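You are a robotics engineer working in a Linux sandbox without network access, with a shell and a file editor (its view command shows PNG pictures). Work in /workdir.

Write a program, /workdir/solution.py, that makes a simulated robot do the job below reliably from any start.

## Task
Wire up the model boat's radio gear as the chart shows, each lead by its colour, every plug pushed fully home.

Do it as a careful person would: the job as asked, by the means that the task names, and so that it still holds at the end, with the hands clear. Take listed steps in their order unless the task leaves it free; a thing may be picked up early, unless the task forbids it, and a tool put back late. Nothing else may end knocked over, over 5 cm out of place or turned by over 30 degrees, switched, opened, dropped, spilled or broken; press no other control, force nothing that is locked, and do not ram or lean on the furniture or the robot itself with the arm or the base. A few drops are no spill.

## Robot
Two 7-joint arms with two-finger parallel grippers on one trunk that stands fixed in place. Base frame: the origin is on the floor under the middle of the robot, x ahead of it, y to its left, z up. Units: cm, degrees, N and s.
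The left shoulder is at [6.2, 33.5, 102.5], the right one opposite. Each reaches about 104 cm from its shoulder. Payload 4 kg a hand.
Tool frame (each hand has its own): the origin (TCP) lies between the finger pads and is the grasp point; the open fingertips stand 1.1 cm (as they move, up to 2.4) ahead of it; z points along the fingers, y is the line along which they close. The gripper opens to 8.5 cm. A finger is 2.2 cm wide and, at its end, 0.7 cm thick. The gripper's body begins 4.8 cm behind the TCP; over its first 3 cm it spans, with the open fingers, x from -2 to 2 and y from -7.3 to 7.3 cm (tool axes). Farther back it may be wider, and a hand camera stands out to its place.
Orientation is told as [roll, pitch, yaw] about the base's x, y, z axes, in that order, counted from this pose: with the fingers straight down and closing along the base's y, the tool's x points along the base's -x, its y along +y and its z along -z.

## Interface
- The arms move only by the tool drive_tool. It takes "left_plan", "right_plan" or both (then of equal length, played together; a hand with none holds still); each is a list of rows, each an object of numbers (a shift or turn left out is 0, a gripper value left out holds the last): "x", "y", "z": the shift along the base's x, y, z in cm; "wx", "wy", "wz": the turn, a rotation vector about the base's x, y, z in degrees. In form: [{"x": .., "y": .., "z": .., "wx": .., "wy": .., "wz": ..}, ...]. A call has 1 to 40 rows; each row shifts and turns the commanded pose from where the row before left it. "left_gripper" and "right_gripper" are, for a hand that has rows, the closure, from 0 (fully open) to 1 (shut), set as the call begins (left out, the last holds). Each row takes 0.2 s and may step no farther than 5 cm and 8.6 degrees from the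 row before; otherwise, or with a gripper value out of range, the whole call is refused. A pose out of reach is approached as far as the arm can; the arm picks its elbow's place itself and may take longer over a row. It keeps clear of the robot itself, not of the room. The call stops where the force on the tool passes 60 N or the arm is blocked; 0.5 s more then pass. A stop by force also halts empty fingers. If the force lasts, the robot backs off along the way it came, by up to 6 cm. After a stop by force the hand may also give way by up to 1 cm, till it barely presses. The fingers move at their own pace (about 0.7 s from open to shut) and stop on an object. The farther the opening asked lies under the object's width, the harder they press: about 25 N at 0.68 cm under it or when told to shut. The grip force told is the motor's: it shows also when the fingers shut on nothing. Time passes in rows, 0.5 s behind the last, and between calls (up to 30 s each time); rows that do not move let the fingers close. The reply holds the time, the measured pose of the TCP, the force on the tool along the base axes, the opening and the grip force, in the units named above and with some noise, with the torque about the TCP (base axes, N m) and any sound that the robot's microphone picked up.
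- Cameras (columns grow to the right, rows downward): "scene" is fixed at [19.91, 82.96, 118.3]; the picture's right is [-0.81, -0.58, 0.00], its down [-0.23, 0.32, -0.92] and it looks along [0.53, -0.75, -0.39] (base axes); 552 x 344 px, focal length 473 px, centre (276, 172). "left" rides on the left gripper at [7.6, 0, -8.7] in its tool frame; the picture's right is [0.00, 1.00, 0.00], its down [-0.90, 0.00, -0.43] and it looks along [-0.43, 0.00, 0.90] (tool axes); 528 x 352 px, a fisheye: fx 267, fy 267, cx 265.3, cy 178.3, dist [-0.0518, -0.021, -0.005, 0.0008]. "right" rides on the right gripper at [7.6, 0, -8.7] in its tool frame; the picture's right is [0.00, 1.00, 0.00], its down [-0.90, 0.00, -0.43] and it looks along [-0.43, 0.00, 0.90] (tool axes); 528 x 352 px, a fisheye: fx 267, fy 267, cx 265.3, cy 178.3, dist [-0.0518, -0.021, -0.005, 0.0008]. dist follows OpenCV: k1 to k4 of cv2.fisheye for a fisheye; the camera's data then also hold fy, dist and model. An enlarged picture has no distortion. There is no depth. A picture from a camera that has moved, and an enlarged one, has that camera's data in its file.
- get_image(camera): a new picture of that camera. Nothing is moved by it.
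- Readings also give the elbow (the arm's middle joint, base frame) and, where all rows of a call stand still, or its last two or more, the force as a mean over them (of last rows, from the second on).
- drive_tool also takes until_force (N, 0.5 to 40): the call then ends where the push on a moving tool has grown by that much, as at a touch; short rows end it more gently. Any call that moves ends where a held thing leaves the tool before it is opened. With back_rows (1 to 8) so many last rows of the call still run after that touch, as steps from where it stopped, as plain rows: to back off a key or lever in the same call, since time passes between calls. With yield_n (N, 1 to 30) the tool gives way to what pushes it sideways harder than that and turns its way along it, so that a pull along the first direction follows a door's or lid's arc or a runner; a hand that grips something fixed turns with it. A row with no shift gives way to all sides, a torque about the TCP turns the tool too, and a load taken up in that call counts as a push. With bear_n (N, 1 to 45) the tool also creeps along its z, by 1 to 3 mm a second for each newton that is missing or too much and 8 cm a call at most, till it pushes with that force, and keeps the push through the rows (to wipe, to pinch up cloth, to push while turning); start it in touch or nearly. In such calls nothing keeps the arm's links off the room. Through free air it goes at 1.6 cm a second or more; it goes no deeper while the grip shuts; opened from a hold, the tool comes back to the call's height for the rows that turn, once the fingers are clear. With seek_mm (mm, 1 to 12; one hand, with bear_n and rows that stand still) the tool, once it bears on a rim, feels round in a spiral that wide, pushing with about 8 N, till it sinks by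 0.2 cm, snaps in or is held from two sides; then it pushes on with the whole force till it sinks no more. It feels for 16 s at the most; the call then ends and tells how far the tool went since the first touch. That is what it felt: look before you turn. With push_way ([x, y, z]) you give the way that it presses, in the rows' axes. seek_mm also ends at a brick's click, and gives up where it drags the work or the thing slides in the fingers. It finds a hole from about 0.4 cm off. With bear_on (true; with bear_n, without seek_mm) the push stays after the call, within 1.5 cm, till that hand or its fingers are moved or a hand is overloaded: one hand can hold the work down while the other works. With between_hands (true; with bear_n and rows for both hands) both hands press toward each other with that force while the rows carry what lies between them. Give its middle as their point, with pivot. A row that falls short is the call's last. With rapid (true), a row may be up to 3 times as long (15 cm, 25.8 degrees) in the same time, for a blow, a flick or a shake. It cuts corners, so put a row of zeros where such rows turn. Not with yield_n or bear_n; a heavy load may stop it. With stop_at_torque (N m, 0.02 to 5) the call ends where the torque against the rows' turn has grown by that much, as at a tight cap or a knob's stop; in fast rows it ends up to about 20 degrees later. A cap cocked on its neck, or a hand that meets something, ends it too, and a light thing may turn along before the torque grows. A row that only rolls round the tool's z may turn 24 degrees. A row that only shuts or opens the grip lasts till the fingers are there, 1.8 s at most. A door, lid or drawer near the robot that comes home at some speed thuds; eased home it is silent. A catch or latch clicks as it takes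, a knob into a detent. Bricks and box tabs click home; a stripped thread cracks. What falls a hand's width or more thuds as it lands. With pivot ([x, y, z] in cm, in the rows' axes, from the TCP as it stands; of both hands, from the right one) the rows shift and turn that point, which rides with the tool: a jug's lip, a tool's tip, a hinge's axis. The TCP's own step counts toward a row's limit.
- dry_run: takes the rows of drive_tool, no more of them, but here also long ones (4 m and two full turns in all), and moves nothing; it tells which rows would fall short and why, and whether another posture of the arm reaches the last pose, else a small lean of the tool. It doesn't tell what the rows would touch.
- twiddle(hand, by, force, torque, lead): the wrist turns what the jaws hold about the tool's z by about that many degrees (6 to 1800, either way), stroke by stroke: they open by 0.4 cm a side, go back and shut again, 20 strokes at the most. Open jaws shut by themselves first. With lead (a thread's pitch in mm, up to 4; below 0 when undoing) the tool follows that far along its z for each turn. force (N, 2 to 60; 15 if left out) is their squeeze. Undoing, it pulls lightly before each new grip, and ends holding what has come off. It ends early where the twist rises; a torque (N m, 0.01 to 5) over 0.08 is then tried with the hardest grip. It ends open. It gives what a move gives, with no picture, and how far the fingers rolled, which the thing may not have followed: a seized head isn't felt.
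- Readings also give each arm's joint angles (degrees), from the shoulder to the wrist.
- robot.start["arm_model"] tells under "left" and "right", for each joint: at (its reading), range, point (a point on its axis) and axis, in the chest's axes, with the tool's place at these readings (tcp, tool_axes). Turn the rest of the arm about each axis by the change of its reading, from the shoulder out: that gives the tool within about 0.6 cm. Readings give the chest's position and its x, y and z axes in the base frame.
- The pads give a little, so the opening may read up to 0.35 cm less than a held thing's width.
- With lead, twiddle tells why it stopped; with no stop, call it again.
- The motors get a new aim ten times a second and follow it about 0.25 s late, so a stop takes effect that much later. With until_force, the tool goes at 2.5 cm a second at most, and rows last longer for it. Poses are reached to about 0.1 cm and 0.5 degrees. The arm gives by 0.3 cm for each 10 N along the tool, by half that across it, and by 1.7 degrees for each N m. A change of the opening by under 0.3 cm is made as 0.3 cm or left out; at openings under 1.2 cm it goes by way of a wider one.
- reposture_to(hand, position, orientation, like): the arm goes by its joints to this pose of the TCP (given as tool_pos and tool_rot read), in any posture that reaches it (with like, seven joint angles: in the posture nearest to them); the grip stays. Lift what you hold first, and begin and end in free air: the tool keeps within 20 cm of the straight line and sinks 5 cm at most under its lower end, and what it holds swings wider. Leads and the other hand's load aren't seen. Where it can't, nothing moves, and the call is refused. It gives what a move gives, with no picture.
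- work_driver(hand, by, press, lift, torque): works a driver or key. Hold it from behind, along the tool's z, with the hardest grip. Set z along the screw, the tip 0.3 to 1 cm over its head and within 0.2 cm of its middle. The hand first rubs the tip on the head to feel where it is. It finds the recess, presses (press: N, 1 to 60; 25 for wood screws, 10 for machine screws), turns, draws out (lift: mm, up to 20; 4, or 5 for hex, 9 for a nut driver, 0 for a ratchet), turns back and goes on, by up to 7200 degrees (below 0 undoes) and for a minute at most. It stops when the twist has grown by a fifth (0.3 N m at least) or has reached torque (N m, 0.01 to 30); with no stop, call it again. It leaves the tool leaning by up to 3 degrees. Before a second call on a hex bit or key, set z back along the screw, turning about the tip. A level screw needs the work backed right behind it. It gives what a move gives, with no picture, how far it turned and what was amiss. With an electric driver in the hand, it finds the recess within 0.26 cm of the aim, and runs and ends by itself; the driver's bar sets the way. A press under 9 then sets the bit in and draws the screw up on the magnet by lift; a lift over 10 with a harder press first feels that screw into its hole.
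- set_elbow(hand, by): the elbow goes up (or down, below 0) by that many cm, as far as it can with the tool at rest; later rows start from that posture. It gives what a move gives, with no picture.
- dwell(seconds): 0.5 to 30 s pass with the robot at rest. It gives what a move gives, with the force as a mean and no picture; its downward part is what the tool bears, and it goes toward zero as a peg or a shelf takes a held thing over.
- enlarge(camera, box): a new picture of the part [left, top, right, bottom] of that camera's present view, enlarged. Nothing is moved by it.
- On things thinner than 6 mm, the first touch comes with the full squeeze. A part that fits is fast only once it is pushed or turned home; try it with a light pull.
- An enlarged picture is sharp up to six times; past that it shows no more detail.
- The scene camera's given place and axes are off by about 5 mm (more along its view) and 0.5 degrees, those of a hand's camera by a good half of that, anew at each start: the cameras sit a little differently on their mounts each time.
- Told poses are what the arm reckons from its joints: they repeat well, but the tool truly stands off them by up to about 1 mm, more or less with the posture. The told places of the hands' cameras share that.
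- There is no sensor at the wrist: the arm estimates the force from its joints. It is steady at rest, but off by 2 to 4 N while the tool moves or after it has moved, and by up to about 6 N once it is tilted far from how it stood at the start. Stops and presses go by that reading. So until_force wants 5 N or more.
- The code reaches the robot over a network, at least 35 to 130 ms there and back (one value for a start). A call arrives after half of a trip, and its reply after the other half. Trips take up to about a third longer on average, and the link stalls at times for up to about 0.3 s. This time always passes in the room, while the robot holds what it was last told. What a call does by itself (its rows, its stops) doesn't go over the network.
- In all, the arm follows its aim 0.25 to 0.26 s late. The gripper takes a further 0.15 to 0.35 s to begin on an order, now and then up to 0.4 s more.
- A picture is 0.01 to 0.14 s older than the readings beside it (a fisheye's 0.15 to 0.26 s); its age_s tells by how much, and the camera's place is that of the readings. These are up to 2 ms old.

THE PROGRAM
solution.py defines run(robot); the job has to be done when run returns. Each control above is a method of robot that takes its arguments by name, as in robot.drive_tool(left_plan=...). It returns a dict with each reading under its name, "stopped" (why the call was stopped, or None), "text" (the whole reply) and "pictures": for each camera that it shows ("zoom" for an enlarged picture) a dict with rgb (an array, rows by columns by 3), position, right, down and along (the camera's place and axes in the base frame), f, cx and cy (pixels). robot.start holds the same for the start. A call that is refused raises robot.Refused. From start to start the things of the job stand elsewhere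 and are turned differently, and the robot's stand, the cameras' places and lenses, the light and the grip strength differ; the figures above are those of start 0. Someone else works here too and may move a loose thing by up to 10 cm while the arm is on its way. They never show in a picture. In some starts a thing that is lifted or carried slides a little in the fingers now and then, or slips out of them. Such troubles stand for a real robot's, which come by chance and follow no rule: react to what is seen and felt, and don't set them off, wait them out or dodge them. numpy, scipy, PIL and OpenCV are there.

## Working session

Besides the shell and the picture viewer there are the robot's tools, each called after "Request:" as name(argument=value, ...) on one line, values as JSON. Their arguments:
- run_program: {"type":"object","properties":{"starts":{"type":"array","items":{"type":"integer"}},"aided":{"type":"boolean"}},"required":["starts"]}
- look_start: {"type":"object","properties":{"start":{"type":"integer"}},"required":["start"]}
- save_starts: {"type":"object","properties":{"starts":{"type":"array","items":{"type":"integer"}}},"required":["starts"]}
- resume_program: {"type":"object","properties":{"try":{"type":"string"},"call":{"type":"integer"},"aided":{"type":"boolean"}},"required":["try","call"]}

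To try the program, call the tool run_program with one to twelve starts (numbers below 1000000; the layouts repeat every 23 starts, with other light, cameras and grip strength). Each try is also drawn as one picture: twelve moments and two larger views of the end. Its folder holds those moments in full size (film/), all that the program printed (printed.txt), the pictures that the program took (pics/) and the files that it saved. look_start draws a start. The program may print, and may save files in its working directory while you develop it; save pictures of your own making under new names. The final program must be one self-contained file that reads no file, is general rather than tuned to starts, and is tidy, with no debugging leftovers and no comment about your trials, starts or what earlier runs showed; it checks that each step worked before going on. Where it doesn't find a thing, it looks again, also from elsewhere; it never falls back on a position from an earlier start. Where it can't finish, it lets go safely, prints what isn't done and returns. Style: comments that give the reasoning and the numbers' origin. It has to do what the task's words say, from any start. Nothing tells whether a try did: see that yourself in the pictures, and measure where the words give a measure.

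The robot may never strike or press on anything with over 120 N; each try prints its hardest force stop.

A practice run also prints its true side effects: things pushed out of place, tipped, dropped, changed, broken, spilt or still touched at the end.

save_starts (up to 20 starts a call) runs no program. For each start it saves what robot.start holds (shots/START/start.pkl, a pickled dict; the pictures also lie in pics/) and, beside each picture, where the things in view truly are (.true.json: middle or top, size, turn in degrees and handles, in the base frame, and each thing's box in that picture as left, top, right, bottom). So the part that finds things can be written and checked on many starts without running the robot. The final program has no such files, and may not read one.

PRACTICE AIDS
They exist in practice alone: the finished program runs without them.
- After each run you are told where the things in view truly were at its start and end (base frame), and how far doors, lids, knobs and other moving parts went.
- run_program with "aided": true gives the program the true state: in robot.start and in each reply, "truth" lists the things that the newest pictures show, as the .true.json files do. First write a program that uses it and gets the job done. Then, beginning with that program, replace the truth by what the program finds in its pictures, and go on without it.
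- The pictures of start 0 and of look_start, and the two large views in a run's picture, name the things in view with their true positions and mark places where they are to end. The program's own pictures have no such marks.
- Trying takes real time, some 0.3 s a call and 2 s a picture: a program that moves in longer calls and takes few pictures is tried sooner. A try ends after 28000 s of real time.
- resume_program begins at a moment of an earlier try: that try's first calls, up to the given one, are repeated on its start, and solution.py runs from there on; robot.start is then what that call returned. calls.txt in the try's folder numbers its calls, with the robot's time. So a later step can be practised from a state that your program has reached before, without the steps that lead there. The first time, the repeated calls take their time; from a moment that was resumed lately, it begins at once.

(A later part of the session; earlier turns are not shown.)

Request:
run_program(starts=[39,40,41,42,43,44,45,48,51,53,55,60])

```text
start 39: the program ran to its end; ended at 2140 s after 1190 calls; force stops 0; side effects: none; picture: runs/026_start39/film.png
truly, at the start (base frame, cm): red lead middle [81.2, 22.3, 74.2]; red plug middle [72.0, 22.7, 74.6], turned -79.0 degrees; red plug middle [73.2, 17.4, 74.6], turned -72.0 degrees; orange lead middle [83.8, 31.7, 74.2]; orange plug middle [74.6, 33.0, 74.6], turned -81.0 degrees; orange plug middle [75.5, 27.5, 74.6], turned -81.0 degrees; blue lead middle [82.2, 13.4, 74.2]; blue plug middle [72.7, 13.0, 74.6], turned -73.0 degrees; blue plug middle [74.8, 7.9, 74.6], turned -68.0 degrees; yellow lead middle [88.0, -13.0, 74.3]; yellow plug middle [81.8, -5.6, 74.6], turned -92.0 degrees; yellow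 plug middle [81.6, -11.1, 74.6], turned -92.0 degrees; green lead middle [81.4, -24.8, 74.2]; green plug middle [71.9, -25.0, 74.6], turned -72.0 degrees; green plug middle [73.6, -30.2, 74.6], turned -72.0 degrees; white lead middle [82.1, -3.3, 74.2]
truly, at the end (base frame, cm): red lead middle [63.7, 34.6, 81.5]; red plug middle [60.8, 27.8, 79.1], turned -73.0 degrees; red plug middle [60.8, 35.2, 79.5], turned -52.0 degrees; orange lead middle [62.5, 24.3, 81.4]; orange plug middle [60.8, 17.2, 79.1], turned -102.0 degrees; orange plug middle [60.8, 23.4, 79.1], turned -42.0 degrees; blue lead middle [64.8, 8.5, 81.3]; blue plug middle [60.8, 12.8, 79.1], turned -104.0 degrees; blue plug middle [60.8, 1.0, 79.5], turned 10.0 degrees; yellow lead middle [62.4, 0.4, 81.2]; yellow plug middle [60.8, -6.4, 78.7], turned -112.0 degrees; yellow plug middle [60.8, 8.4, 78.9], turned -126.0 degrees; green lead middle [63.7, -14.6, 80.3]; green plug middle [60.8, -22.6, 79.3], turned -83.0 degrees; green plug middle [60.8, -10.8, 78.7], turned -19.0 degrees; white lead middle [63.4, -24.8, 81.0]
setback: the right hand did not get there (out of reach)
setback: the right hand did not get there (out of reach)
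setback: the blue plug does not go into MOTOR IN
setback: the white plug does not go into RECEIVER LIGHT
12 1604

start 40: the program ran to its end; ended at 1450 s after 1092 calls; force stops 0; side effects: none; picture: runs/026_start40/film.png
truly, at the start (base frame, cm): red lead middle [83.1, 32.8, 74.4]; red plug middle [73.8, 32.9, 74.6], turned -73.0 degrees; red plug middle [75.3, 27.6, 74.6], turned -74.0 degrees; orange lead middle [80.2, 38.5, 74.2]; orange plug middle [72.7, 44.1, 74.6], turned -110.0 degrees; orange plug middle [70.9, 38.9, 74.6], turned -110.0 degrees; blue lead middle [81.7, 14.0, 74.2]; blue plug middle [73.5, 18.4, 74.6], turned -101.0 degrees; blue plug middle [72.4, 12.9, 74.6], turned -101.0 degrees; yellow lead middle [87.5, -7.9, 74.2]; yellow plug middle [79.7, -4.6, 74.6], turned -97.0 degrees; yellow plug middle [79.0, -10.1, 74.6], turned -97.0 degrees; green lead middle [86.5, -18.8, 74.2]; green plug middle [76.9, -19.6, 74.6], turned -69.0 degrees; green plug middle [78.9, -24.7, 74.6], turned -69.0 degrees; white lead middle [80.7, 1.9, 74.2]
truly, at the end (base frame, cm): red lead middle [62.0, 27.4, 79.8]; red plug middle [60.1, 37.5, 78.5], turned -102.0 degrees; red plug middle [63.6, 25.3, 78.5], turned 4.0 degrees; orange lead middle [58.6, 26.7, 81.1]; orange plug middle [60.8, 27.1, 79.1], turned -157.0 degrees; orange plug middle [60.8, 33.4, 79.1], turned 87.0 degrees; blue lead middle [65.9, 18.0, 83.6]; blue plug middle [60.8, 22.8, 79.1], turned -82.0 degrees; blue plug middle [60.8, 11.0, 79.5], turned -46.0 degrees; yellow lead middle [87.4, -7.9, 74.2]; yellow plug middle [79.7, -5.1, 74.7], turned -94.0 degrees; yellow plug middle [78.8, -10.0, 74.6], turned -96.0 degrees; green lead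 middle [86.5, -18.8, 74.2]; green plug middle [76.9, -19.6, 74.6], turned -69.0 degrees; green plug middle [78.9, -24.7, 74.6], turned -69.0 degrees; white lead middle [63.3, -14.4, 80.9]
ool got)
setback: a hand does not get out of the way
setback: a hand does not get out of the way
setback: a hand does not get out of the way
setback: a hand does not get out of the way
setback: a hand does not get out of the way
setback: a hand does not get out of the way
setback: a hand does not get out of the way
setback: a hand does not get out of the way
setback: a hand does not get out of the way
setback: a hand does not get out of the way
setback: a hand does not get out of the way
setback: a hand does not get out of the way
setback: a hand does not get out of the way
setback: a hand does not get out of the way
setback: a hand does not get out of the way
setback: a hand does not get out of the way
setback: a hand does not get out of the way
setback: a hand does not get out of the way
setback: a hand does not get out of the way
setback: a hand does not get out of the way
setback: a hand does not get out of the way
setback: a hand does not get out of the way
setback: a hand does not get out of the way
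setback: a hand does not get out of the way
setback: a hand does not get out of the way
setback: a hand does not get out of the way
setback: a hand does not get out of the way
setback: a hand does not get out of the way
setback: a hand does not get out of the way
setback: a hand does not get out of the way
setback: a hand does not get out of the way
setback: a hand does not get out of the way
setback: a hand does not get out of the way
setback: a hand does not get out of the way
setback: a hand does not get out of the way
setback: a hand does not get out of the way
setback: a hand does not get out of the way
setback: a hand does not get out of the way
setback: a hand does not get out of the way
setback: a hand does not get out of the way
setback: a hand does not get out of the way
setback: a hand does not get out of the way
setback: a hand does not get out of the way
setback: a hand does not get out of the way
setback: a hand does not get out of the way
setback: a hand does not get out of the way
setback: a hand does not get out of the way
setback: a hand does not get out of the way
setback: a hand does not get out of the way
setback: a hand does not get out of the way
setback: a hand does not get out of the way
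not done: the yellow lead is not plugged into RECEIVER SPEED
not done: the yellow lead is not plugged into CONTROLLER SIGNAL
not done: the green lead is not plugged into RECEIVER RUDDER
not done: the green lead is not plugged into SERVO IN
8 1080

start 41: the program ran to its end; ended at 1534 s after 859 calls; force stops 0; side effects: none; picture: runs/026_start41/film.png
truly, at the start (base frame, cm): red lead middle [81.4, 25.8, 74.3]; red plug middle [75.7, 33.0, 74.6], turned -125.0 degrees; red plug middle [72.3, 28.7, 74.7], turned -123.0 degrees; orange lead middle [80.5, 40.8, 74.2]; orange plug middle [72.3, 45.2, 74.6], turned -101.0 degrees; orange plug middle [71.2, 39.8, 74.6], turned -101.0 degrees; blue lead middle [80.5, 23.2, 74.3]; blue plug middle [71.0, 22.3, 74.7], turned -67.0 degrees; blue plug middle [73.4, 17.4, 74.7], turned -70.0 degrees; yellow lead middle [81.7, -9.1, 74.2]; yellow plug middle [72.2, -8.4, 74.6], turned -78.0 degrees; yellow plug middle [73.4, -13.8, 74.6], turned -78.0 degrees; green lead middle [90.5, -18.6, 74.2]; green plug middle [81.2, -16.3, 74.6], turned -87.0 degrees; green plug middle [81.4, -21.8, 74.6], turned -87.0 degrees; white lead middle [82.0, 5.3, 74.2]
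truly, at the end (base frame, cm): red lead middle [63.8, 39.3, 83.3]; red plug middle [60.8, 37.8, 79.1], turned 42.0 degrees; red plug middle [60.8, 45.2, 79.5], turned 36.0 degrees; orange lead middle [64.3, 27.5, 82.0]; orange plug middle [60.8, 33.4, 79.1], turned -110.0 degrees; blue lead middle [65.7, 18.8, 83.6]; blue plug middle [60.8, 22.8, 79.1], turned -81.0 degrees; blue plug middle [60.8, 11.0, 79.5], turned -66.0 degrees; yellow lead middle [64.1, 12.5, 81.8]; yellow plug middle [60.8, 3.6, 78.7], turned -67.0 degrees; yellow plug middle [60.8, 18.4, 78.9], turned -40.0 degrees; green lead middle [57.6, -5.2, 80.3]; green plug middle [60.8, -0.8, 78.7], turned -170.0 degrees; green plug middle [60.8, -12.6, 79.3], turned -74.0 degrees; white lead middle [57.9, -13.0, 80.4]; white plug middle [60.8, -21.2, 78.9], turned -80.0 degrees
setback: the right hand did not get there (out of reach)
12 1210

start 42: the program ran to its end; ended at 1267 s after 715 calls; force stops 0; side effects: none; picture: runs/026_start42/film.png
truly, at the start (base frame, cm): red lead middle [81.9, 22.7, 74.4]; red plug middle [72.6, 22.4, 74.6], turned -71.0 degrees; red plug middle [74.2, 17.2, 74.6], turned -73.0 degrees; orange lead middle [80.5, 27.3, 74.2]; orange plug middle [75.4, 35.0, 74.6], turned -127.0 degrees; orange plug middle [71.6, 30.8, 74.6], turned -128.0 degrees; blue lead middle [82.3, 5.3, 74.2]; blue plug middle [74.8, 10.8, 74.6], turned -109.0 degrees; blue plug middle [72.9, 5.6, 74.6], turned -109.0 degrees; yellow lead middle [84.1, -20.3, 74.2]; yellow plug middle [76.1, -15.0, 74.6], turned -107.0 degrees; yellow plug middle [74.5, -20.3, 74.6], turned -107.0 degrees; green lead middle [92.9, -28.0, 74.2]; green plug middle [83.5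, -26.0, 74.6], turned -60.0 degrees; green plug middle [86.3, -30.8, 74.6], turned -60.0 degrees; white lead middle [85.3, -3.7, 74.2]
truly, at the end (base frame, cm): red lead middle [63.9, 34.4, 81.6]; red plug middle [60.8, 27.8, 79.1], turned -71.0 degrees; red plug middle [60.8, 35.2, 79.5], turned -55.0 degrees; orange lead middle [63.5, 16.8, 81.8]; orange plug middle [60.8, 17.2, 79.1], turned -140.0 degrees; orange plug middle [60.8, 23.4, 79.1], turned -86.0 degrees; blue lead middle [66.0, 7.5, 82.9]; blue plug middle [60.8, 12.8, 79.1], turned -98.0 degrees; blue plug middle [60.8, 1.0, 79.5], turned -64.0 degrees; yellow lead middle [57.5, 2.9, 81.1]; yellow plug middle [60.8, 8.4, 78.9], turned -167.0 degrees; yellow plug middle [60.8, -6.4, 78.7], turned -84.0 degrees; green lead middle [57.4, -16.0, 80.6]; green plug middle [60.8, -10.8, 78.7], turned 130.0 degrees; green plug middle [60.8, -22.6, 79.3], turned -103.0 degrees; white lead middle [64.4, -23.1, 83.6]
12 985

start 43: the program ran to its end; ended at 1232 s after 707 calls; force stops 0; side effects: none; picture: runs/026_start43/film.png
truly, at the start (base frame, cm): red lead middle [84.6, 21.0, 74.2]; red plug middle [75.6, 23.4, 74.6], turned -88.0 degrees; red plug middle [75.7, 17.9, 74.6], turned -88.0 degrees; orange lead middle [88.7, 35.9, 74.2]; orange plug middle [79.3, 35.5, 74.6], turned -70.0 degrees; orange plug middle [81.2, 30.3, 74.6], turned -70.0 degrees; blue lead middle [80.9, 8.1, 74.2]; blue plug middle [71.6, 9.2, 74.6], turned -80.0 degrees; blue plug middle [72.6, 3.8, 74.6], turned -80.0 degrees; yellow lead middle [80.9, -10.2, 74.2]; yellow plug middle [72.0, -13.5, 74.6], turned -53.0 degrees; yellow plug middle [75.3, -18.0, 74.6], turned -53.0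 degrees; green lead middle [86.4, -31.8, 74.2]; green plug middle [76.8, -31.7, 74.6], turned -74.0 degrees; green plug middle [78.4, -37.0, 74.6], turned -74.0 degrees; white lead middle [86.7, -3.9, 74.8]
truly, at the end (base frame, cm): red lead middle [64.1, 34.3, 81.7]; red plug middle [60.8, 27.8, 79.1], turned -73.0 degrees; red plug middle [60.8, 35.2, 79.5], turned -57.0 degrees; orange lead middle [57.8, 16.9, 82.2]; orange plug middle [60.8, 23.4, 79.1], turned -69.0 degrees; orange plug middle [60.8, 17.2, 79.1], turned 41.0 degrees; blue lead middle [64.9, 7.1, 80.2]; blue plug middle [60.8, 12.8, 79.1], turned -95.0 degrees; blue plug middle [60.8, 1.0, 79.5], turned 25.0 degrees; yellow lead middle [62.6, 3.8, 80.8]; yellow plug middle [60.8, -6.4, 78.7], turned -69.0 degrees; yellow plug middle [60.8, 8.4, 78.9], turned -11.0 degrees; green lead middle [63.9, -14.7, 80.3]; green plug middle [60.8, -22.6, 79.3], turned -81.0 degrees; green plug middle [60.8, -10.8, 78.7], turned -18.0 degrees; white lead middle [65.1, -22.8, 82.5]
setback: the white plug does not go into RECEIVER LIGHT
12 955

start 44: the program ran to its end; ended at 1218 s after 701 calls; force stops 0; side effects: none; picture: runs/026_start44/film.png
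truly, at the start (base frame, cm): red lead middle [81.5, 32.7, 74.2]; red plug middle [72.2, 32.3, 74.6], turned -70.0 degrees; red plug middle [74.0, 27.0, 74.6], turned -71.0 degrees; orange lead middle [85.4, 38.9, 74.3]; orange plug middle [77.3, 43.6, 74.6], turned -103.0 degrees; orange plug middle [76.1, 38.2, 74.7], turned -104.0 degrees; blue lead middle [81.6, 20.0, 74.2]; blue plug middle [72.3, 20.8, 74.6], turned -78.0 degrees; blue plug middle [73.4, 15.4, 74.6], turned -78.0 degrees; yellow lead middle [86.5, -15.6, 74.2]; yellow plug middle [78.6, -10.3, 74.6], turned -108.0 degrees; yellow plug middle [76.9, -15.5, 74.6], turned -106.0 degrees; green lead middle [87.4, -22.6, 74.4]; green plug middle [77.8, -22.6, 74.6], turned -74.0 degrees; green plug middle [79.4, -27.9, 74.6], turned -73.0 degrees; white lead middle [83.9, 8.7, 74.2]
truly, at the end (base frame, cm): red lead middle [63.0, 40.1, 81.5]; red plug middle [60.8, 32.8, 79.1], turned -68.0 degrees; red plug middle [60.8, 40.2, 79.5], turned -46.0 degrees; orange lead middle [64.2, 22.6, 81.9]; orange plug middle [60.8, 22.2, 79.1], turned -137.0 degrees; orange plug middle [60.8, 28.4, 79.1], turned -67.0 degrees; blue lead middle [65.7, 13.0, 82.3]; blue plug middle [60.8, 17.8, 79.1], turned -86.0 degrees; blue plug middle [60.7, 6.0, 79.5], turned -29.0 degrees; yellow lead middle [56.8, 7.9, 81.7]; yellow plug middle [60.8, 13.4, 78.9], turned 171.0 degrees; yellow plug middle [60.8, -1.4, 78.7], turned -89.0 degrees; green lead middle [64.1, -10.5, 80.4]; green plug middle [60.8, -17.6, 79.3], turned -81.0 degrees; green plug middle [60.8, -5.8, 78.7], turned -21.0 degrees; white lead middle [57.6, -20.7, 80.9]
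setback: a hand does not get out of the way
12 969

start 45: the program ran to its end; ended at 1119 s after 659 calls; force stops 0; side effects: none; picture: runs/026_start45/film.png
truly, at the start (base frame, cm): red lead middle [81.9, 15.9, 74.3]; red plug middle [76.1, 23.2, 74.7], turned -124.0 degrees; red plug middle [72.9, 18.7, 74.7], turned -125.0 degrees; orange lead middle [87.0, 32.6, 74.2]; orange plug middle [80.1, 39.0, 74.6], turned -116.0 degrees; orange plug middle [77.7, 34.0, 74.6], turned -116.0 degrees; blue lead middle [82.5, 11.9, 74.3]; blue plug middle [73.4, 9.1, 74.6], turned -57.0 degrees; blue plug middle [76.7, 4.6, 74.6], turned -57.0 degrees; yellow lead middle [88.8, -18.0, 75.6]; yellow plug middle [81.8, -11.4, 74.6], turned -108.0 degrees; yellow plug middle [80.0, -16.7, 74.6], turned -109.0 degrees; green lead middle [84.2, -33.9, 74.2]; green plug middle [76.6, -28.1, 74.6], turned -111.0 degrees; green plug middle [74.7, -33.3, 74.6], turned -111.0 degrees; white lead middle [82.4, -10.6, 74.2]
truly, at the end (base frame, cm): red lead middle [63.5, 34.6, 81.6]; red plug middle [60.8, 27.8, 79.1], turned -110.0 degrees; red plug middle [60.8, 35.2, 79.5], turned -55.0 degrees; orange lead middle [63.3, 16.6, 81.8]; orange plug middle [60.8, 17.2, 79.1], turned -146.0 degrees; orange plug middle [60.8, 23.4, 79.1], turned -86.0 degrees; blue lead middle [66.1, 7.4, 82.0]; blue plug middle [60.8, 12.8, 79.1], turned -96.0 degrees; blue plug middle [60.8, 1.0, 79.5], turned -71.0 degrees; yellow lead middle [57.0, 3.6, 81.7]; yellow plug middle [60.8, -6.4, 78.7], turned 95.0 degrees; yellow plug middle [60.8, 8.4, 78.9], turned -64.0 degrees; green lead middle [61.2, -17.2, 87.4]; green plug middle [60.8, -22.6,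 79.3], turned 116.0 degrees; green plug middle [60.8, -10.8, 78.7], turned -86.0 degrees; white lead middle [64.9, -22.6, 82.5]
12 856

start 48: the program ran to its end; ended at 1404 s after 776 calls; force stops 0; side effects: none; picture: runs/026_start48/film.png
truly, at the start (base frame, cm): red lead middle [86.1, 14.7, 74.2]; red plug middle [76.9, 13.1, 74.6], turned -63.0 degrees; red plug middle [79.4, 8.2, 74.6], turned -63.0 degrees; orange lead middle [81.0, 22.2, 74.2]; orange plug middle [72.1, 25.3, 74.6], turned -92.0 degrees; orange plug middle [72.0, 19.7, 74.6], turned -92.0 degrees; blue lead middle [80.4, -6.0, 74.2]; blue plug middle [73.2, 0.0, 74.6], turned -113.0 degrees; blue plug middle [71.0, -5.2, 74.6], turned -113.0 degrees; yellow lead middle [91.3, -31.7, 75.3]; yellow plug middle [85.4, -23.9, 74.6], turned -118.0 degrees; yellow plug middle [82.9, -28.7, 74.6], turned -118.0 degrees; green lead middle [81.5, -34.7, 74.2]; green plug middle [72.7, -31.0, 74.6], turned -96.0 degrees; green plug middle [72.2, -36.6, 74.6], turned -96.0 degrees; white lead middle [84.8, -10.0, 74.3]
truly, at the end (base frame, cm): red lead middle [63.0, 25.2, 81.5]; red plug middle [60.8, 17.8, 79.1], turned -88.0 degrees; red plug middle [60.8, 25.2, 79.5], turned -31.0 degrees; orange lead middle [57.9, 7.1, 81.0]; orange plug middle [60.8, 13.4, 79.1], turned -99.0 degrees; orange plug middle [60.8, 7.2, 79.1], turned 22.0 degrees; blue lead middle [63.5, -1.8, 80.7]; blue plug middle [60.8, 2.8, 79.1], turned 26.0 degrees; blue plug middle [60.8, -9.0, 79.5], turned -52.0 degrees; yellow lead middle [63.8, -8.2, 80.5]; yellow plug middle [60.8, -1.6, 78.9], turned -158.0 degrees; yellow plug middle [60.8, -16.4, 78.7], turned -90.0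 degrees; green lead middle [63.7, -25.7, 79.6]; green plug middle [60.8, -32.6, 79.3], turned -97.0 degrees; green plug middle [60.8, -20.8, 78.7], turned -42.0 degrees; white lead middle [64.7, -32.5, 83.6]
setback: the left hand did not get there (out of reach)
12 1098

start 51: the program ran to its end; ended at 1516 s after 867 calls; force stops 0; side effects: none; picture: runs/026_start51/film.png
truly, at the start (base frame, cm): red lead middle [82.4, 23.7, 74.2]; red plug middle [73.1, 22.6, 74.6], turned -66.0 degrees; red plug middle [75.3, 17.5, 74.6], turned -66.0 degrees; orange lead middle [84.4, 29.1, 74.4]; orange plug middle [76.4, 34.0, 74.6], turned -104.0 degrees; orange plug middle [75.1, 28.6, 74.6], turned -104.0 degrees; blue lead middle [84.1, 7.6, 74.2]; blue plug middle [74.7, 6.7, 74.6], turned -67.0 degrees; blue plug middle [76.9, 1.6, 74.6], turned -67.0 degrees; yellow lead middle [90.3, -21.7, 74.2]; yellow plug middle [86.5, -17.2, 74.6], turned -98.0 degrees; yellow plug middle [85.8, -22.7, 74.6], turned -98.0 degrees; green lead middle [82.7, -42.8, 74.2]; green plug middle [76.0, -36.0, 74.6], turned -118.0 degrees; green plug middle [73.3, -40.9, 74.6], turned -118.0 degrees; white lead middle [85.7, -10.4, 74.2]
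truly, at the end (base frame, cm): red lead middle [62.2, 28.6, 80.9]; red plug middle [60.8, 22.8, 79.1], turned 176.0 degrees; red plug middle [60.8, 30.2, 79.5], turned 58.0 degrees; orange lead middle [57.5, 12.6, 82.3]; orange plug middle [60.9, 18.4, 79.2], turned -85.0 degrees; orange plug middle [60.8, 12.2, 79.1], turned 13.0 degrees; blue lead middle [65.0, 0.4, 80.7]; blue plug middle [60.8, 7.8, 79.1], turned -78.0 degrees; blue plug middle [60.8, -4.0, 79.5], turned 105.0 degrees; yellow lead middle [62.4, -2.2, 82.1]; yellow plug middle [60.8, 3.4, 78.9], turned -69.0 degrees; yellow plug middle [60.8, -11.4, 78.7], turned -90.0 degrees; green lead middle [56.8, -22.4, 81.4]; green plug middle [60.8, -27.6, 79.3], turned 90.0 degrees; green plug middle [60.8, -15.8, 78.7], turned -89.0 degrees; white lead middle [63.9, -27.2, 84.6]
setback: the left hand did not get there (stopped in row 10 (left hand): the force on the tool changed by as much as was asked; the commanded pose now lies on the row's line, as far along as the tool got)
setback: the fingers did not close on the cord
12 1174

start 53: the program ran to its end; ended at 2643 s after 1497 calls; force stops 0; side effects: none; picture: runs/026_start53/film.png
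truly, at the start (base frame, cm): red lead middle [86.1, 31.3, 74.2]; red plug middle [77.7, 31.1, 74.6], turned -56.0 degrees; red plug middle [80.8, 26.5, 74.6], turned -56.0 degrees; orange lead middle [82.6, 44.2, 74.2]; orange plug middle [73.3, 43.2, 74.6], turned -66.0 degrees; orange plug middle [75.5, 38.1, 74.6], turned -66.0 degrees; blue lead middle [85.4, 17.7, 74.2]; blue plug middle [77.9, 19.4, 74.6], turned -102.0 degrees; blue plug middle [76.8, 14.0, 74.6], turned -102.0 degrees; yellow lead middle [80.3, -15.0, 74.2]; yellow plug middle [73.7, -8.1, 74.6], turned -119.0 degrees; yellow plug middle [71.0, -12.9, 74.6], turned -119.0 degrees; green lead middle [79.9, -29.5, 74.2]; green plug middle [74.4, -21.8, 74.6], turned -128.0 degrees; green plug middle [71.0, -26.2, 74.6], turned -128.0 degrees; white lead middle [87.0, 3.9, 74.2]
truly, at the end (base frame, cm): red lead middle [61.1, 43.9, 82.5]; red plug middle [60.8, 37.8, 79.1], turned -98.0 degrees; red plug middle [60.7, 45.2, 79.6], turned -49.0 degrees; orange lead middle [64.5, 28.1, 84.6]; orange plug middle [60.8, 27.2, 79.1], turned -73.0 degrees; orange plug middle [60.8, 33.4, 79.1], turned -9.0 degrees; blue lead middle [64.9, 19.7, 82.4]; blue plug middle [60.8, 22.8, 79.1], turned -81.0 degrees; blue plug middle [60.8, 11.0, 79.5], turned -57.0 degrees; yellow lead middle [65.2, 11.0, 83.4]; yellow plug middle [60.8, 3.6, 78.7], turned 119.0 degrees; yellow plug middle [60.8, 18.4, 78.9], turned 27.0 degrees; green lead middle [63.8, -8.9, 81.7]; green plug middle [60.8, -12.6, 79.3], turned 156.0 degrees; green plug middle [60.8, -0.8, 78.7], turned 140.0 degrees; white lead middle [59.6, -15.7, 80.3]
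setback: the green plug slipped out
setback: the green plug does not go into SERVO IN
setback: the right hand did not get there (stopped in row 4 (right hand): the held thing left the tool; the commanded pose is now the measured one)
setback: the fingers did not close on the cord
setback: something is in the fingers' way
setback: the green plug does not go into SERVO IN
setback: the green plug does not go into RECEIVER RUDDER
setback: the left hand did not get there (out of reach)
12 2037

start 55: the program ran to its end; ended at 1434 s after 838 calls; force stops 0; side effects: none; picture: runs/026_start55/film.png
truly, at the start (base frame, cm): red lead middle [83.9, 14.0, 74.2]; red plug middle [74.9, 16.6, 74.6], turned -89.0 degrees; red plug middle [75.0, 11.0, 74.6], turned -89.0 degrees; orange lead middle [82.6, 27.9, 74.2]; orange plug middle [74.3, 32.1, 74.6], turned -99.0 degrees; orange plug middle [73.4, 26.7, 74.6], turned -100.0 degrees; blue lead middle [81.1, 0.7, 74.2]; blue plug middle [73.2, 5.8, 74.6], turned -106.0 degrees; blue plug middle [71.7, 0.4, 74.6], turned -106.0 degrees; yellow lead middle [81.4, -24.1, 74.2]; yellow plug middle [73.1, -19.5, 74.6], turned -102.0 degrees; yellow plug middle [71.9, -24.9, 74.6], turned -102.0 degrees; green lead middle [85.9, -41.4, 74.2]; green plug middle [79.1, -34.6, 74.6], turned -118.0 degrees; green plug middle [76.5, -39.5, 74.6], turned -118.0 degrees; white lead middle [83.0, -15.2, 74.2]
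truly, at the end (base frame, cm): red lead middle [62.7, 30.4, 81.5]; red plug middle [60.8, 22.8, 79.1], turned -90.0 degrees; red plug middle [60.8, 30.2, 79.5], turned -20.0 degrees; orange lead middle [63.5, 11.7, 82.4]; orange plug middle [60.8, 12.2, 79.1], turned -154.0 degrees; orange plug middle [60.8, 18.4, 79.1], turned -98.0 degrees; blue lead middle [65.3, 2.5, 80.6]; blue plug middle [60.8, 7.8, 79.1], turned -101.0 degrees; blue plug middle [60.8, -4.0, 79.5], turned -61.0 degrees; yellow lead middle [64.1, -2.4, 80.9]; yellow plug middle [60.8, -11.4, 78.7], turned -86.0 degrees; yellow plug middle [60.8, 3.4, 78.9], turned -18.0 degrees; green lead middle [57.8, -19.6, 80.0]; green plug middle [60.8, -15.8, 78.7], turned 142.0 degrees; green plug middle [60.8, -27.6, 79.3], turned -109.0 degrees; white lead middle [64.1, -29.1, 81.2]
12 1090

start 60: the program ran to its end; ended at 1318 s after 731 calls; force stops 0; side effects: none; picture: runs/026_start60/film.png
truly, at the start (base frame, cm): red lead middle [84.5, 28.9, 74.2]; red plug middle [75.3, 26.8, 74.6], turned -60.0 degrees; red plug middle [78.1, 22.0, 74.6], turned -60.0 degrees; orange lead middle [87.6, 39.2, 74.2]; orange plug middle [79.3, 43.3, 74.6], turned -99.0 degrees; orange plug middle [78.4, 37.9, 74.6], turned -99.0 degrees; blue lead middle [81.3, 12.7, 74.2]; blue plug middle [72.2, 14.8, 74.6], turned -86.0 degrees; blue plug middle [72.6, 9.2, 74.6], turned -86.0 degrees; yellow lead middle [83.9, -17.8, 74.3]; yellow plug middle [77.1, -11.2, 74.6], turned -116.0 degrees; yellow plug middle [74.4, -16.2, 74.6], turned -115.0 degrees; green lead middle [84.1, -22.4, 74.3]; green plug middle [74.7, -20.8, 74.6], turned -86.0 degrees; green plug middle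 [75.4, -26.3, 74.6], turned -83.0 degrees; white lead middle [84.8, -3.8, 74.2]
truly, at the end (base frame, cm): red lead middle [64.0, 39.4, 81.6]; red plug middle [60.8, 32.8, 79.1], turned -82.0 degrees; red plug middle [60.8, 40.2, 79.5], turned -49.0 degrees; orange lead middle [63.8, 22.0, 81.9]; orange plug middle [60.8, 22.2, 79.1], turned -138.0 degrees; orange plug middle [60.8, 28.4, 79.1], turned -83.0 degrees; blue lead middle [65.7, 12.8, 81.8]; blue plug middle [60.8, 17.8, 79.1], turned -100.0 degrees; blue plug middle [60.8, 6.0, 79.5], turned -55.0 degrees; yellow lead middle [64.6, 6.7, 81.5]; yellow plug middle [60.8, -1.4, 78.7], turned -86.0 degrees; yellow plug middle [60.8, 13.4, 78.9], turned -52.0 degrees; green lead middle [65.1, -11.6, 79.6]; green plug middle [60.8, -5.8, 78.7], turned -66.0 degrees; green plug middle [60.8, -17.6, 79.3], turned -45.0 degrees; white lead middle [65.0, -17.9, 82.8]
setback: a hand does not get out of the way
setback: a hand does not get out of the way
setback: a hand does not get out of the way
12 942
```

```bash
cd /workdir && cat ev.sh seg.sh; ./ev.sh 026_start40 200 | head -70; head -30 runs/026_start40/printed.txt | cut -c1-200
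```

```text
#!/bin/bash
# ev.sh run : events
grep -v '^  <' runs/$1/log.txt | grep -E "CONNECT|SHIFT|LAYOUT|WAIT|REPLUG|SETBACK|FETCH|NEARER|UNSEEN|POP|flipped|trouble|pinch|shoulder|INSPECT" | sed 's/\[(\[.*//; s/   */ /g; s/\[ /[/g' | cut -c1-${2:-125}
#!/bin/bash
# seg.sh run from to [width]: log between call numbers, compact
awk -v a=$2 -v b=$3 '{match($0,/[0-9]+/); n=substr($0,RSTART,RLENGTH)+0; if(n>=a&&n<=b)print}' runs/$1/log.txt | grep -v "^\[[0-9]*\]    \(red\|orange\|blue\|yellow\|green\|white\) " | sed -E 's/ J \[.*\] el [0-9]*//; s/> [0-9.]+ drive /> /; s/stopped in row [0-9]+ \([a-z]+ hand\): (the force on the tool changed.*)?/STOP /; s/ +/ /g; s/\[ /[/g; s/, /,/g' | cut -c1-${4:-130}
[62] SHIFT blue left [72.51 12.83 74.69 348.85 -5. ] -12 to [77.37 11.32 74.58 348.85 0. ]
[81] CONNECT blue CONTROLLER MOTOR left [73.59 18.28 74.58 348.95 0. ] 0 []
[130] CONNECT blue MOTOR IN left [75. 11.15 74.58 107.98 0. ] 14 []
[172] SHIFT white right [71.89 4.71 74.58 -1.14 0. ] -12 to [80.29 -10.32 74.58 -1.14 0. ]
[195] CONNECT white RECEIVER LIGHT right [73.06 -2.17 74.58 331.49 0. ] -8 []
[248] LAYOUT RECEIVER LIGHT [77.35 4.96 74.58 -147.73 0. ]
[305] FETCH white [77.81 2.74 75.03 250.53 22.32] 10
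[311] pinch right [75.36 -1.44 76.3 33.13 0. ] -10 [-0.71 0. 0.68] to [78.33 -1.04 74.58 -165.78 0. ]
[332] LAYOUT RECEIVER LIGHT [77.35 4.96 74.58 -147.73 0. ]
[391] CONNECT white MAST LIGHT IN right [77.61 0.53 74.58 244.09 0. ] 18 []
[428] CONNECT red BATTERY OUT left [73.98 32.84 74.58 16.88 0. ] 0 []
[475] CONNECT red FUSE IN left [74.08 28.84 74.58 106.82 0. ] 14 []
[517] SHIFT orange left [71.06 38.75 74.58 340.29 0. ] -15 to [77.5 47.73 74.58 340.29 0. ]
[531] trouble: the left hand did not get there (stopped in row 14 (left hand): the force on the tool changed by as much as was asked; the commanded pose now lies on the row's line, as far along as the
[538] SETBACK the left hand did not get there (stopped in row 14 (left hand): the force on the tool changed by as much as was asked; the commanded pose now lies on the row's line, as far along as the 
[538] POP
[559] SETBACK a hand does not get out of the way
[572] SHIFT orange left [75.18 42.31 74.58 318.22 0. ] -15 to [78.48 42.3 74.58 318.22 0. ]
[591] CONNECT orange FUSE OUT left [75.03 36.02 74.58 361.32 0. ] 0 []
[640] CONNECT orange CONTROLLER POWER left [74.72 40.03 74.58 231.82 0. ] 14 []
[671] POP
[697] SETBACK a hand does not get out of the way
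[705] SETBACK a hand does not get out of the way
[712] SETBACK a hand does not get out of the way
[717] SETBACK a hand does not get out of the way
[722] SETBACK a hand does not get out of the way
[727] SETBACK a hand does not get out of the way
[732] SETBACK a hand does not get out of the way
[737] SETBACK a hand does not get out of the way
[742] SETBACK a hand does not get out of the way
[747] SETBACK a hand does not get out of the way
[752] SETBACK a hand does not get out of the way
[757] SETBACK a hand does not get out of the way
[762] SETBACK a hand does not get out of the way
[767] SETBACK a hand does not get out of the way
[772] SETBACK a hand does not get out of the way
[777] SETBACK a hand does not get out of the way
[782] SETBACK a hand does not get out of the way
[787] SETBACK a hand does not get out of the way
[792] SETBACK a hand does not get out of the way
[797] SETBACK a hand does not get out of the way
[802] SETBACK a hand does not get out of the way
[807] SETBACK a hand does not get out of the way
[812] SETBACK a hand does not get out of the way
[817] SETBACK a hand does not get out of the way
[822] SETBACK a hand does not get out of the way
[827] SETBACK a hand does not get out of the way
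[832] SETBACK a hand does not get out of the way
[837] SETBACK a hand does not get out of the way
[842] SETBACK a hand does not get out of the way
[847] SETBACK a hand does not get out of the way
[852] SETBACK a hand does not get out of the way
[857] SETBACK a hand does not get out of the way
[862] SETBACK a hand does not get out of the way
[867] SETBACK a hand does not get out of the way
[872] SETBACK a hand does not get out of the way
[877] SETBACK a hand does not get out of the way
[882] SETBACK a hand does not get out of the way
[887] SETBACK a hand does not get out of the way
[892] SETBACK a hand does not get out of the way
[897] SETBACK a hand does not get out of the way
[902] SETBACK a hand does not get out of the way
[907] SETBACK a hand does not get out of the way
[912] SETBACK a hand does not get out of the way
[917] SETBACK a hand does not get out of the way
[922] SETBACK a hand does not get out of the way
[927] SETBACK a hand does not get out of the way
[932] SETBACK a hand does not get out of the way
[937] SETBACK a hand does not get out of the way
[942] SETBACK a hand does not get out of the way
setback: the left hand did not get there (stopped in row 14 (left hand): the force on the tool changed by as much as was asked; the commanded pose now lies on the row's line, as far along as the tool 
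setback: a hand does not get out of the way
setback: a hand does not get out of the way
setback: a hand does not get out of the way
setback: a hand does not get out of the way
setback: a hand does not get out of the way
setback: a hand does not get out of the way
setback: a hand does not get out of the way
setback: a hand does not get out of the way
setback: a hand does not get out of the way
setback: a hand does not get out of the way
setback: a hand does not get out of the way
setback: a hand does not get out of the way
setback: a hand does not get out of the way
setback: a hand does not get out of the way
setback: a hand does not get out of the way
setback: a hand does not get out of the way
setback: a hand does not get out of the way
setback: a hand does not get out of the way
setback: a hand does not get out of the way
setback: a hand does not get out of the way
setback: a hand does not get out of the way
setback: a hand does not get out of the way
setback: a hand does not get out of the way
setback: a hand does not get out of the way
setback: a hand does not get out of the way
setback: a hand does not get out of the way
setback: a hand does not get out of the way
setback: a hand does not get out of the way
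setback: a hand does not get out of the way
```

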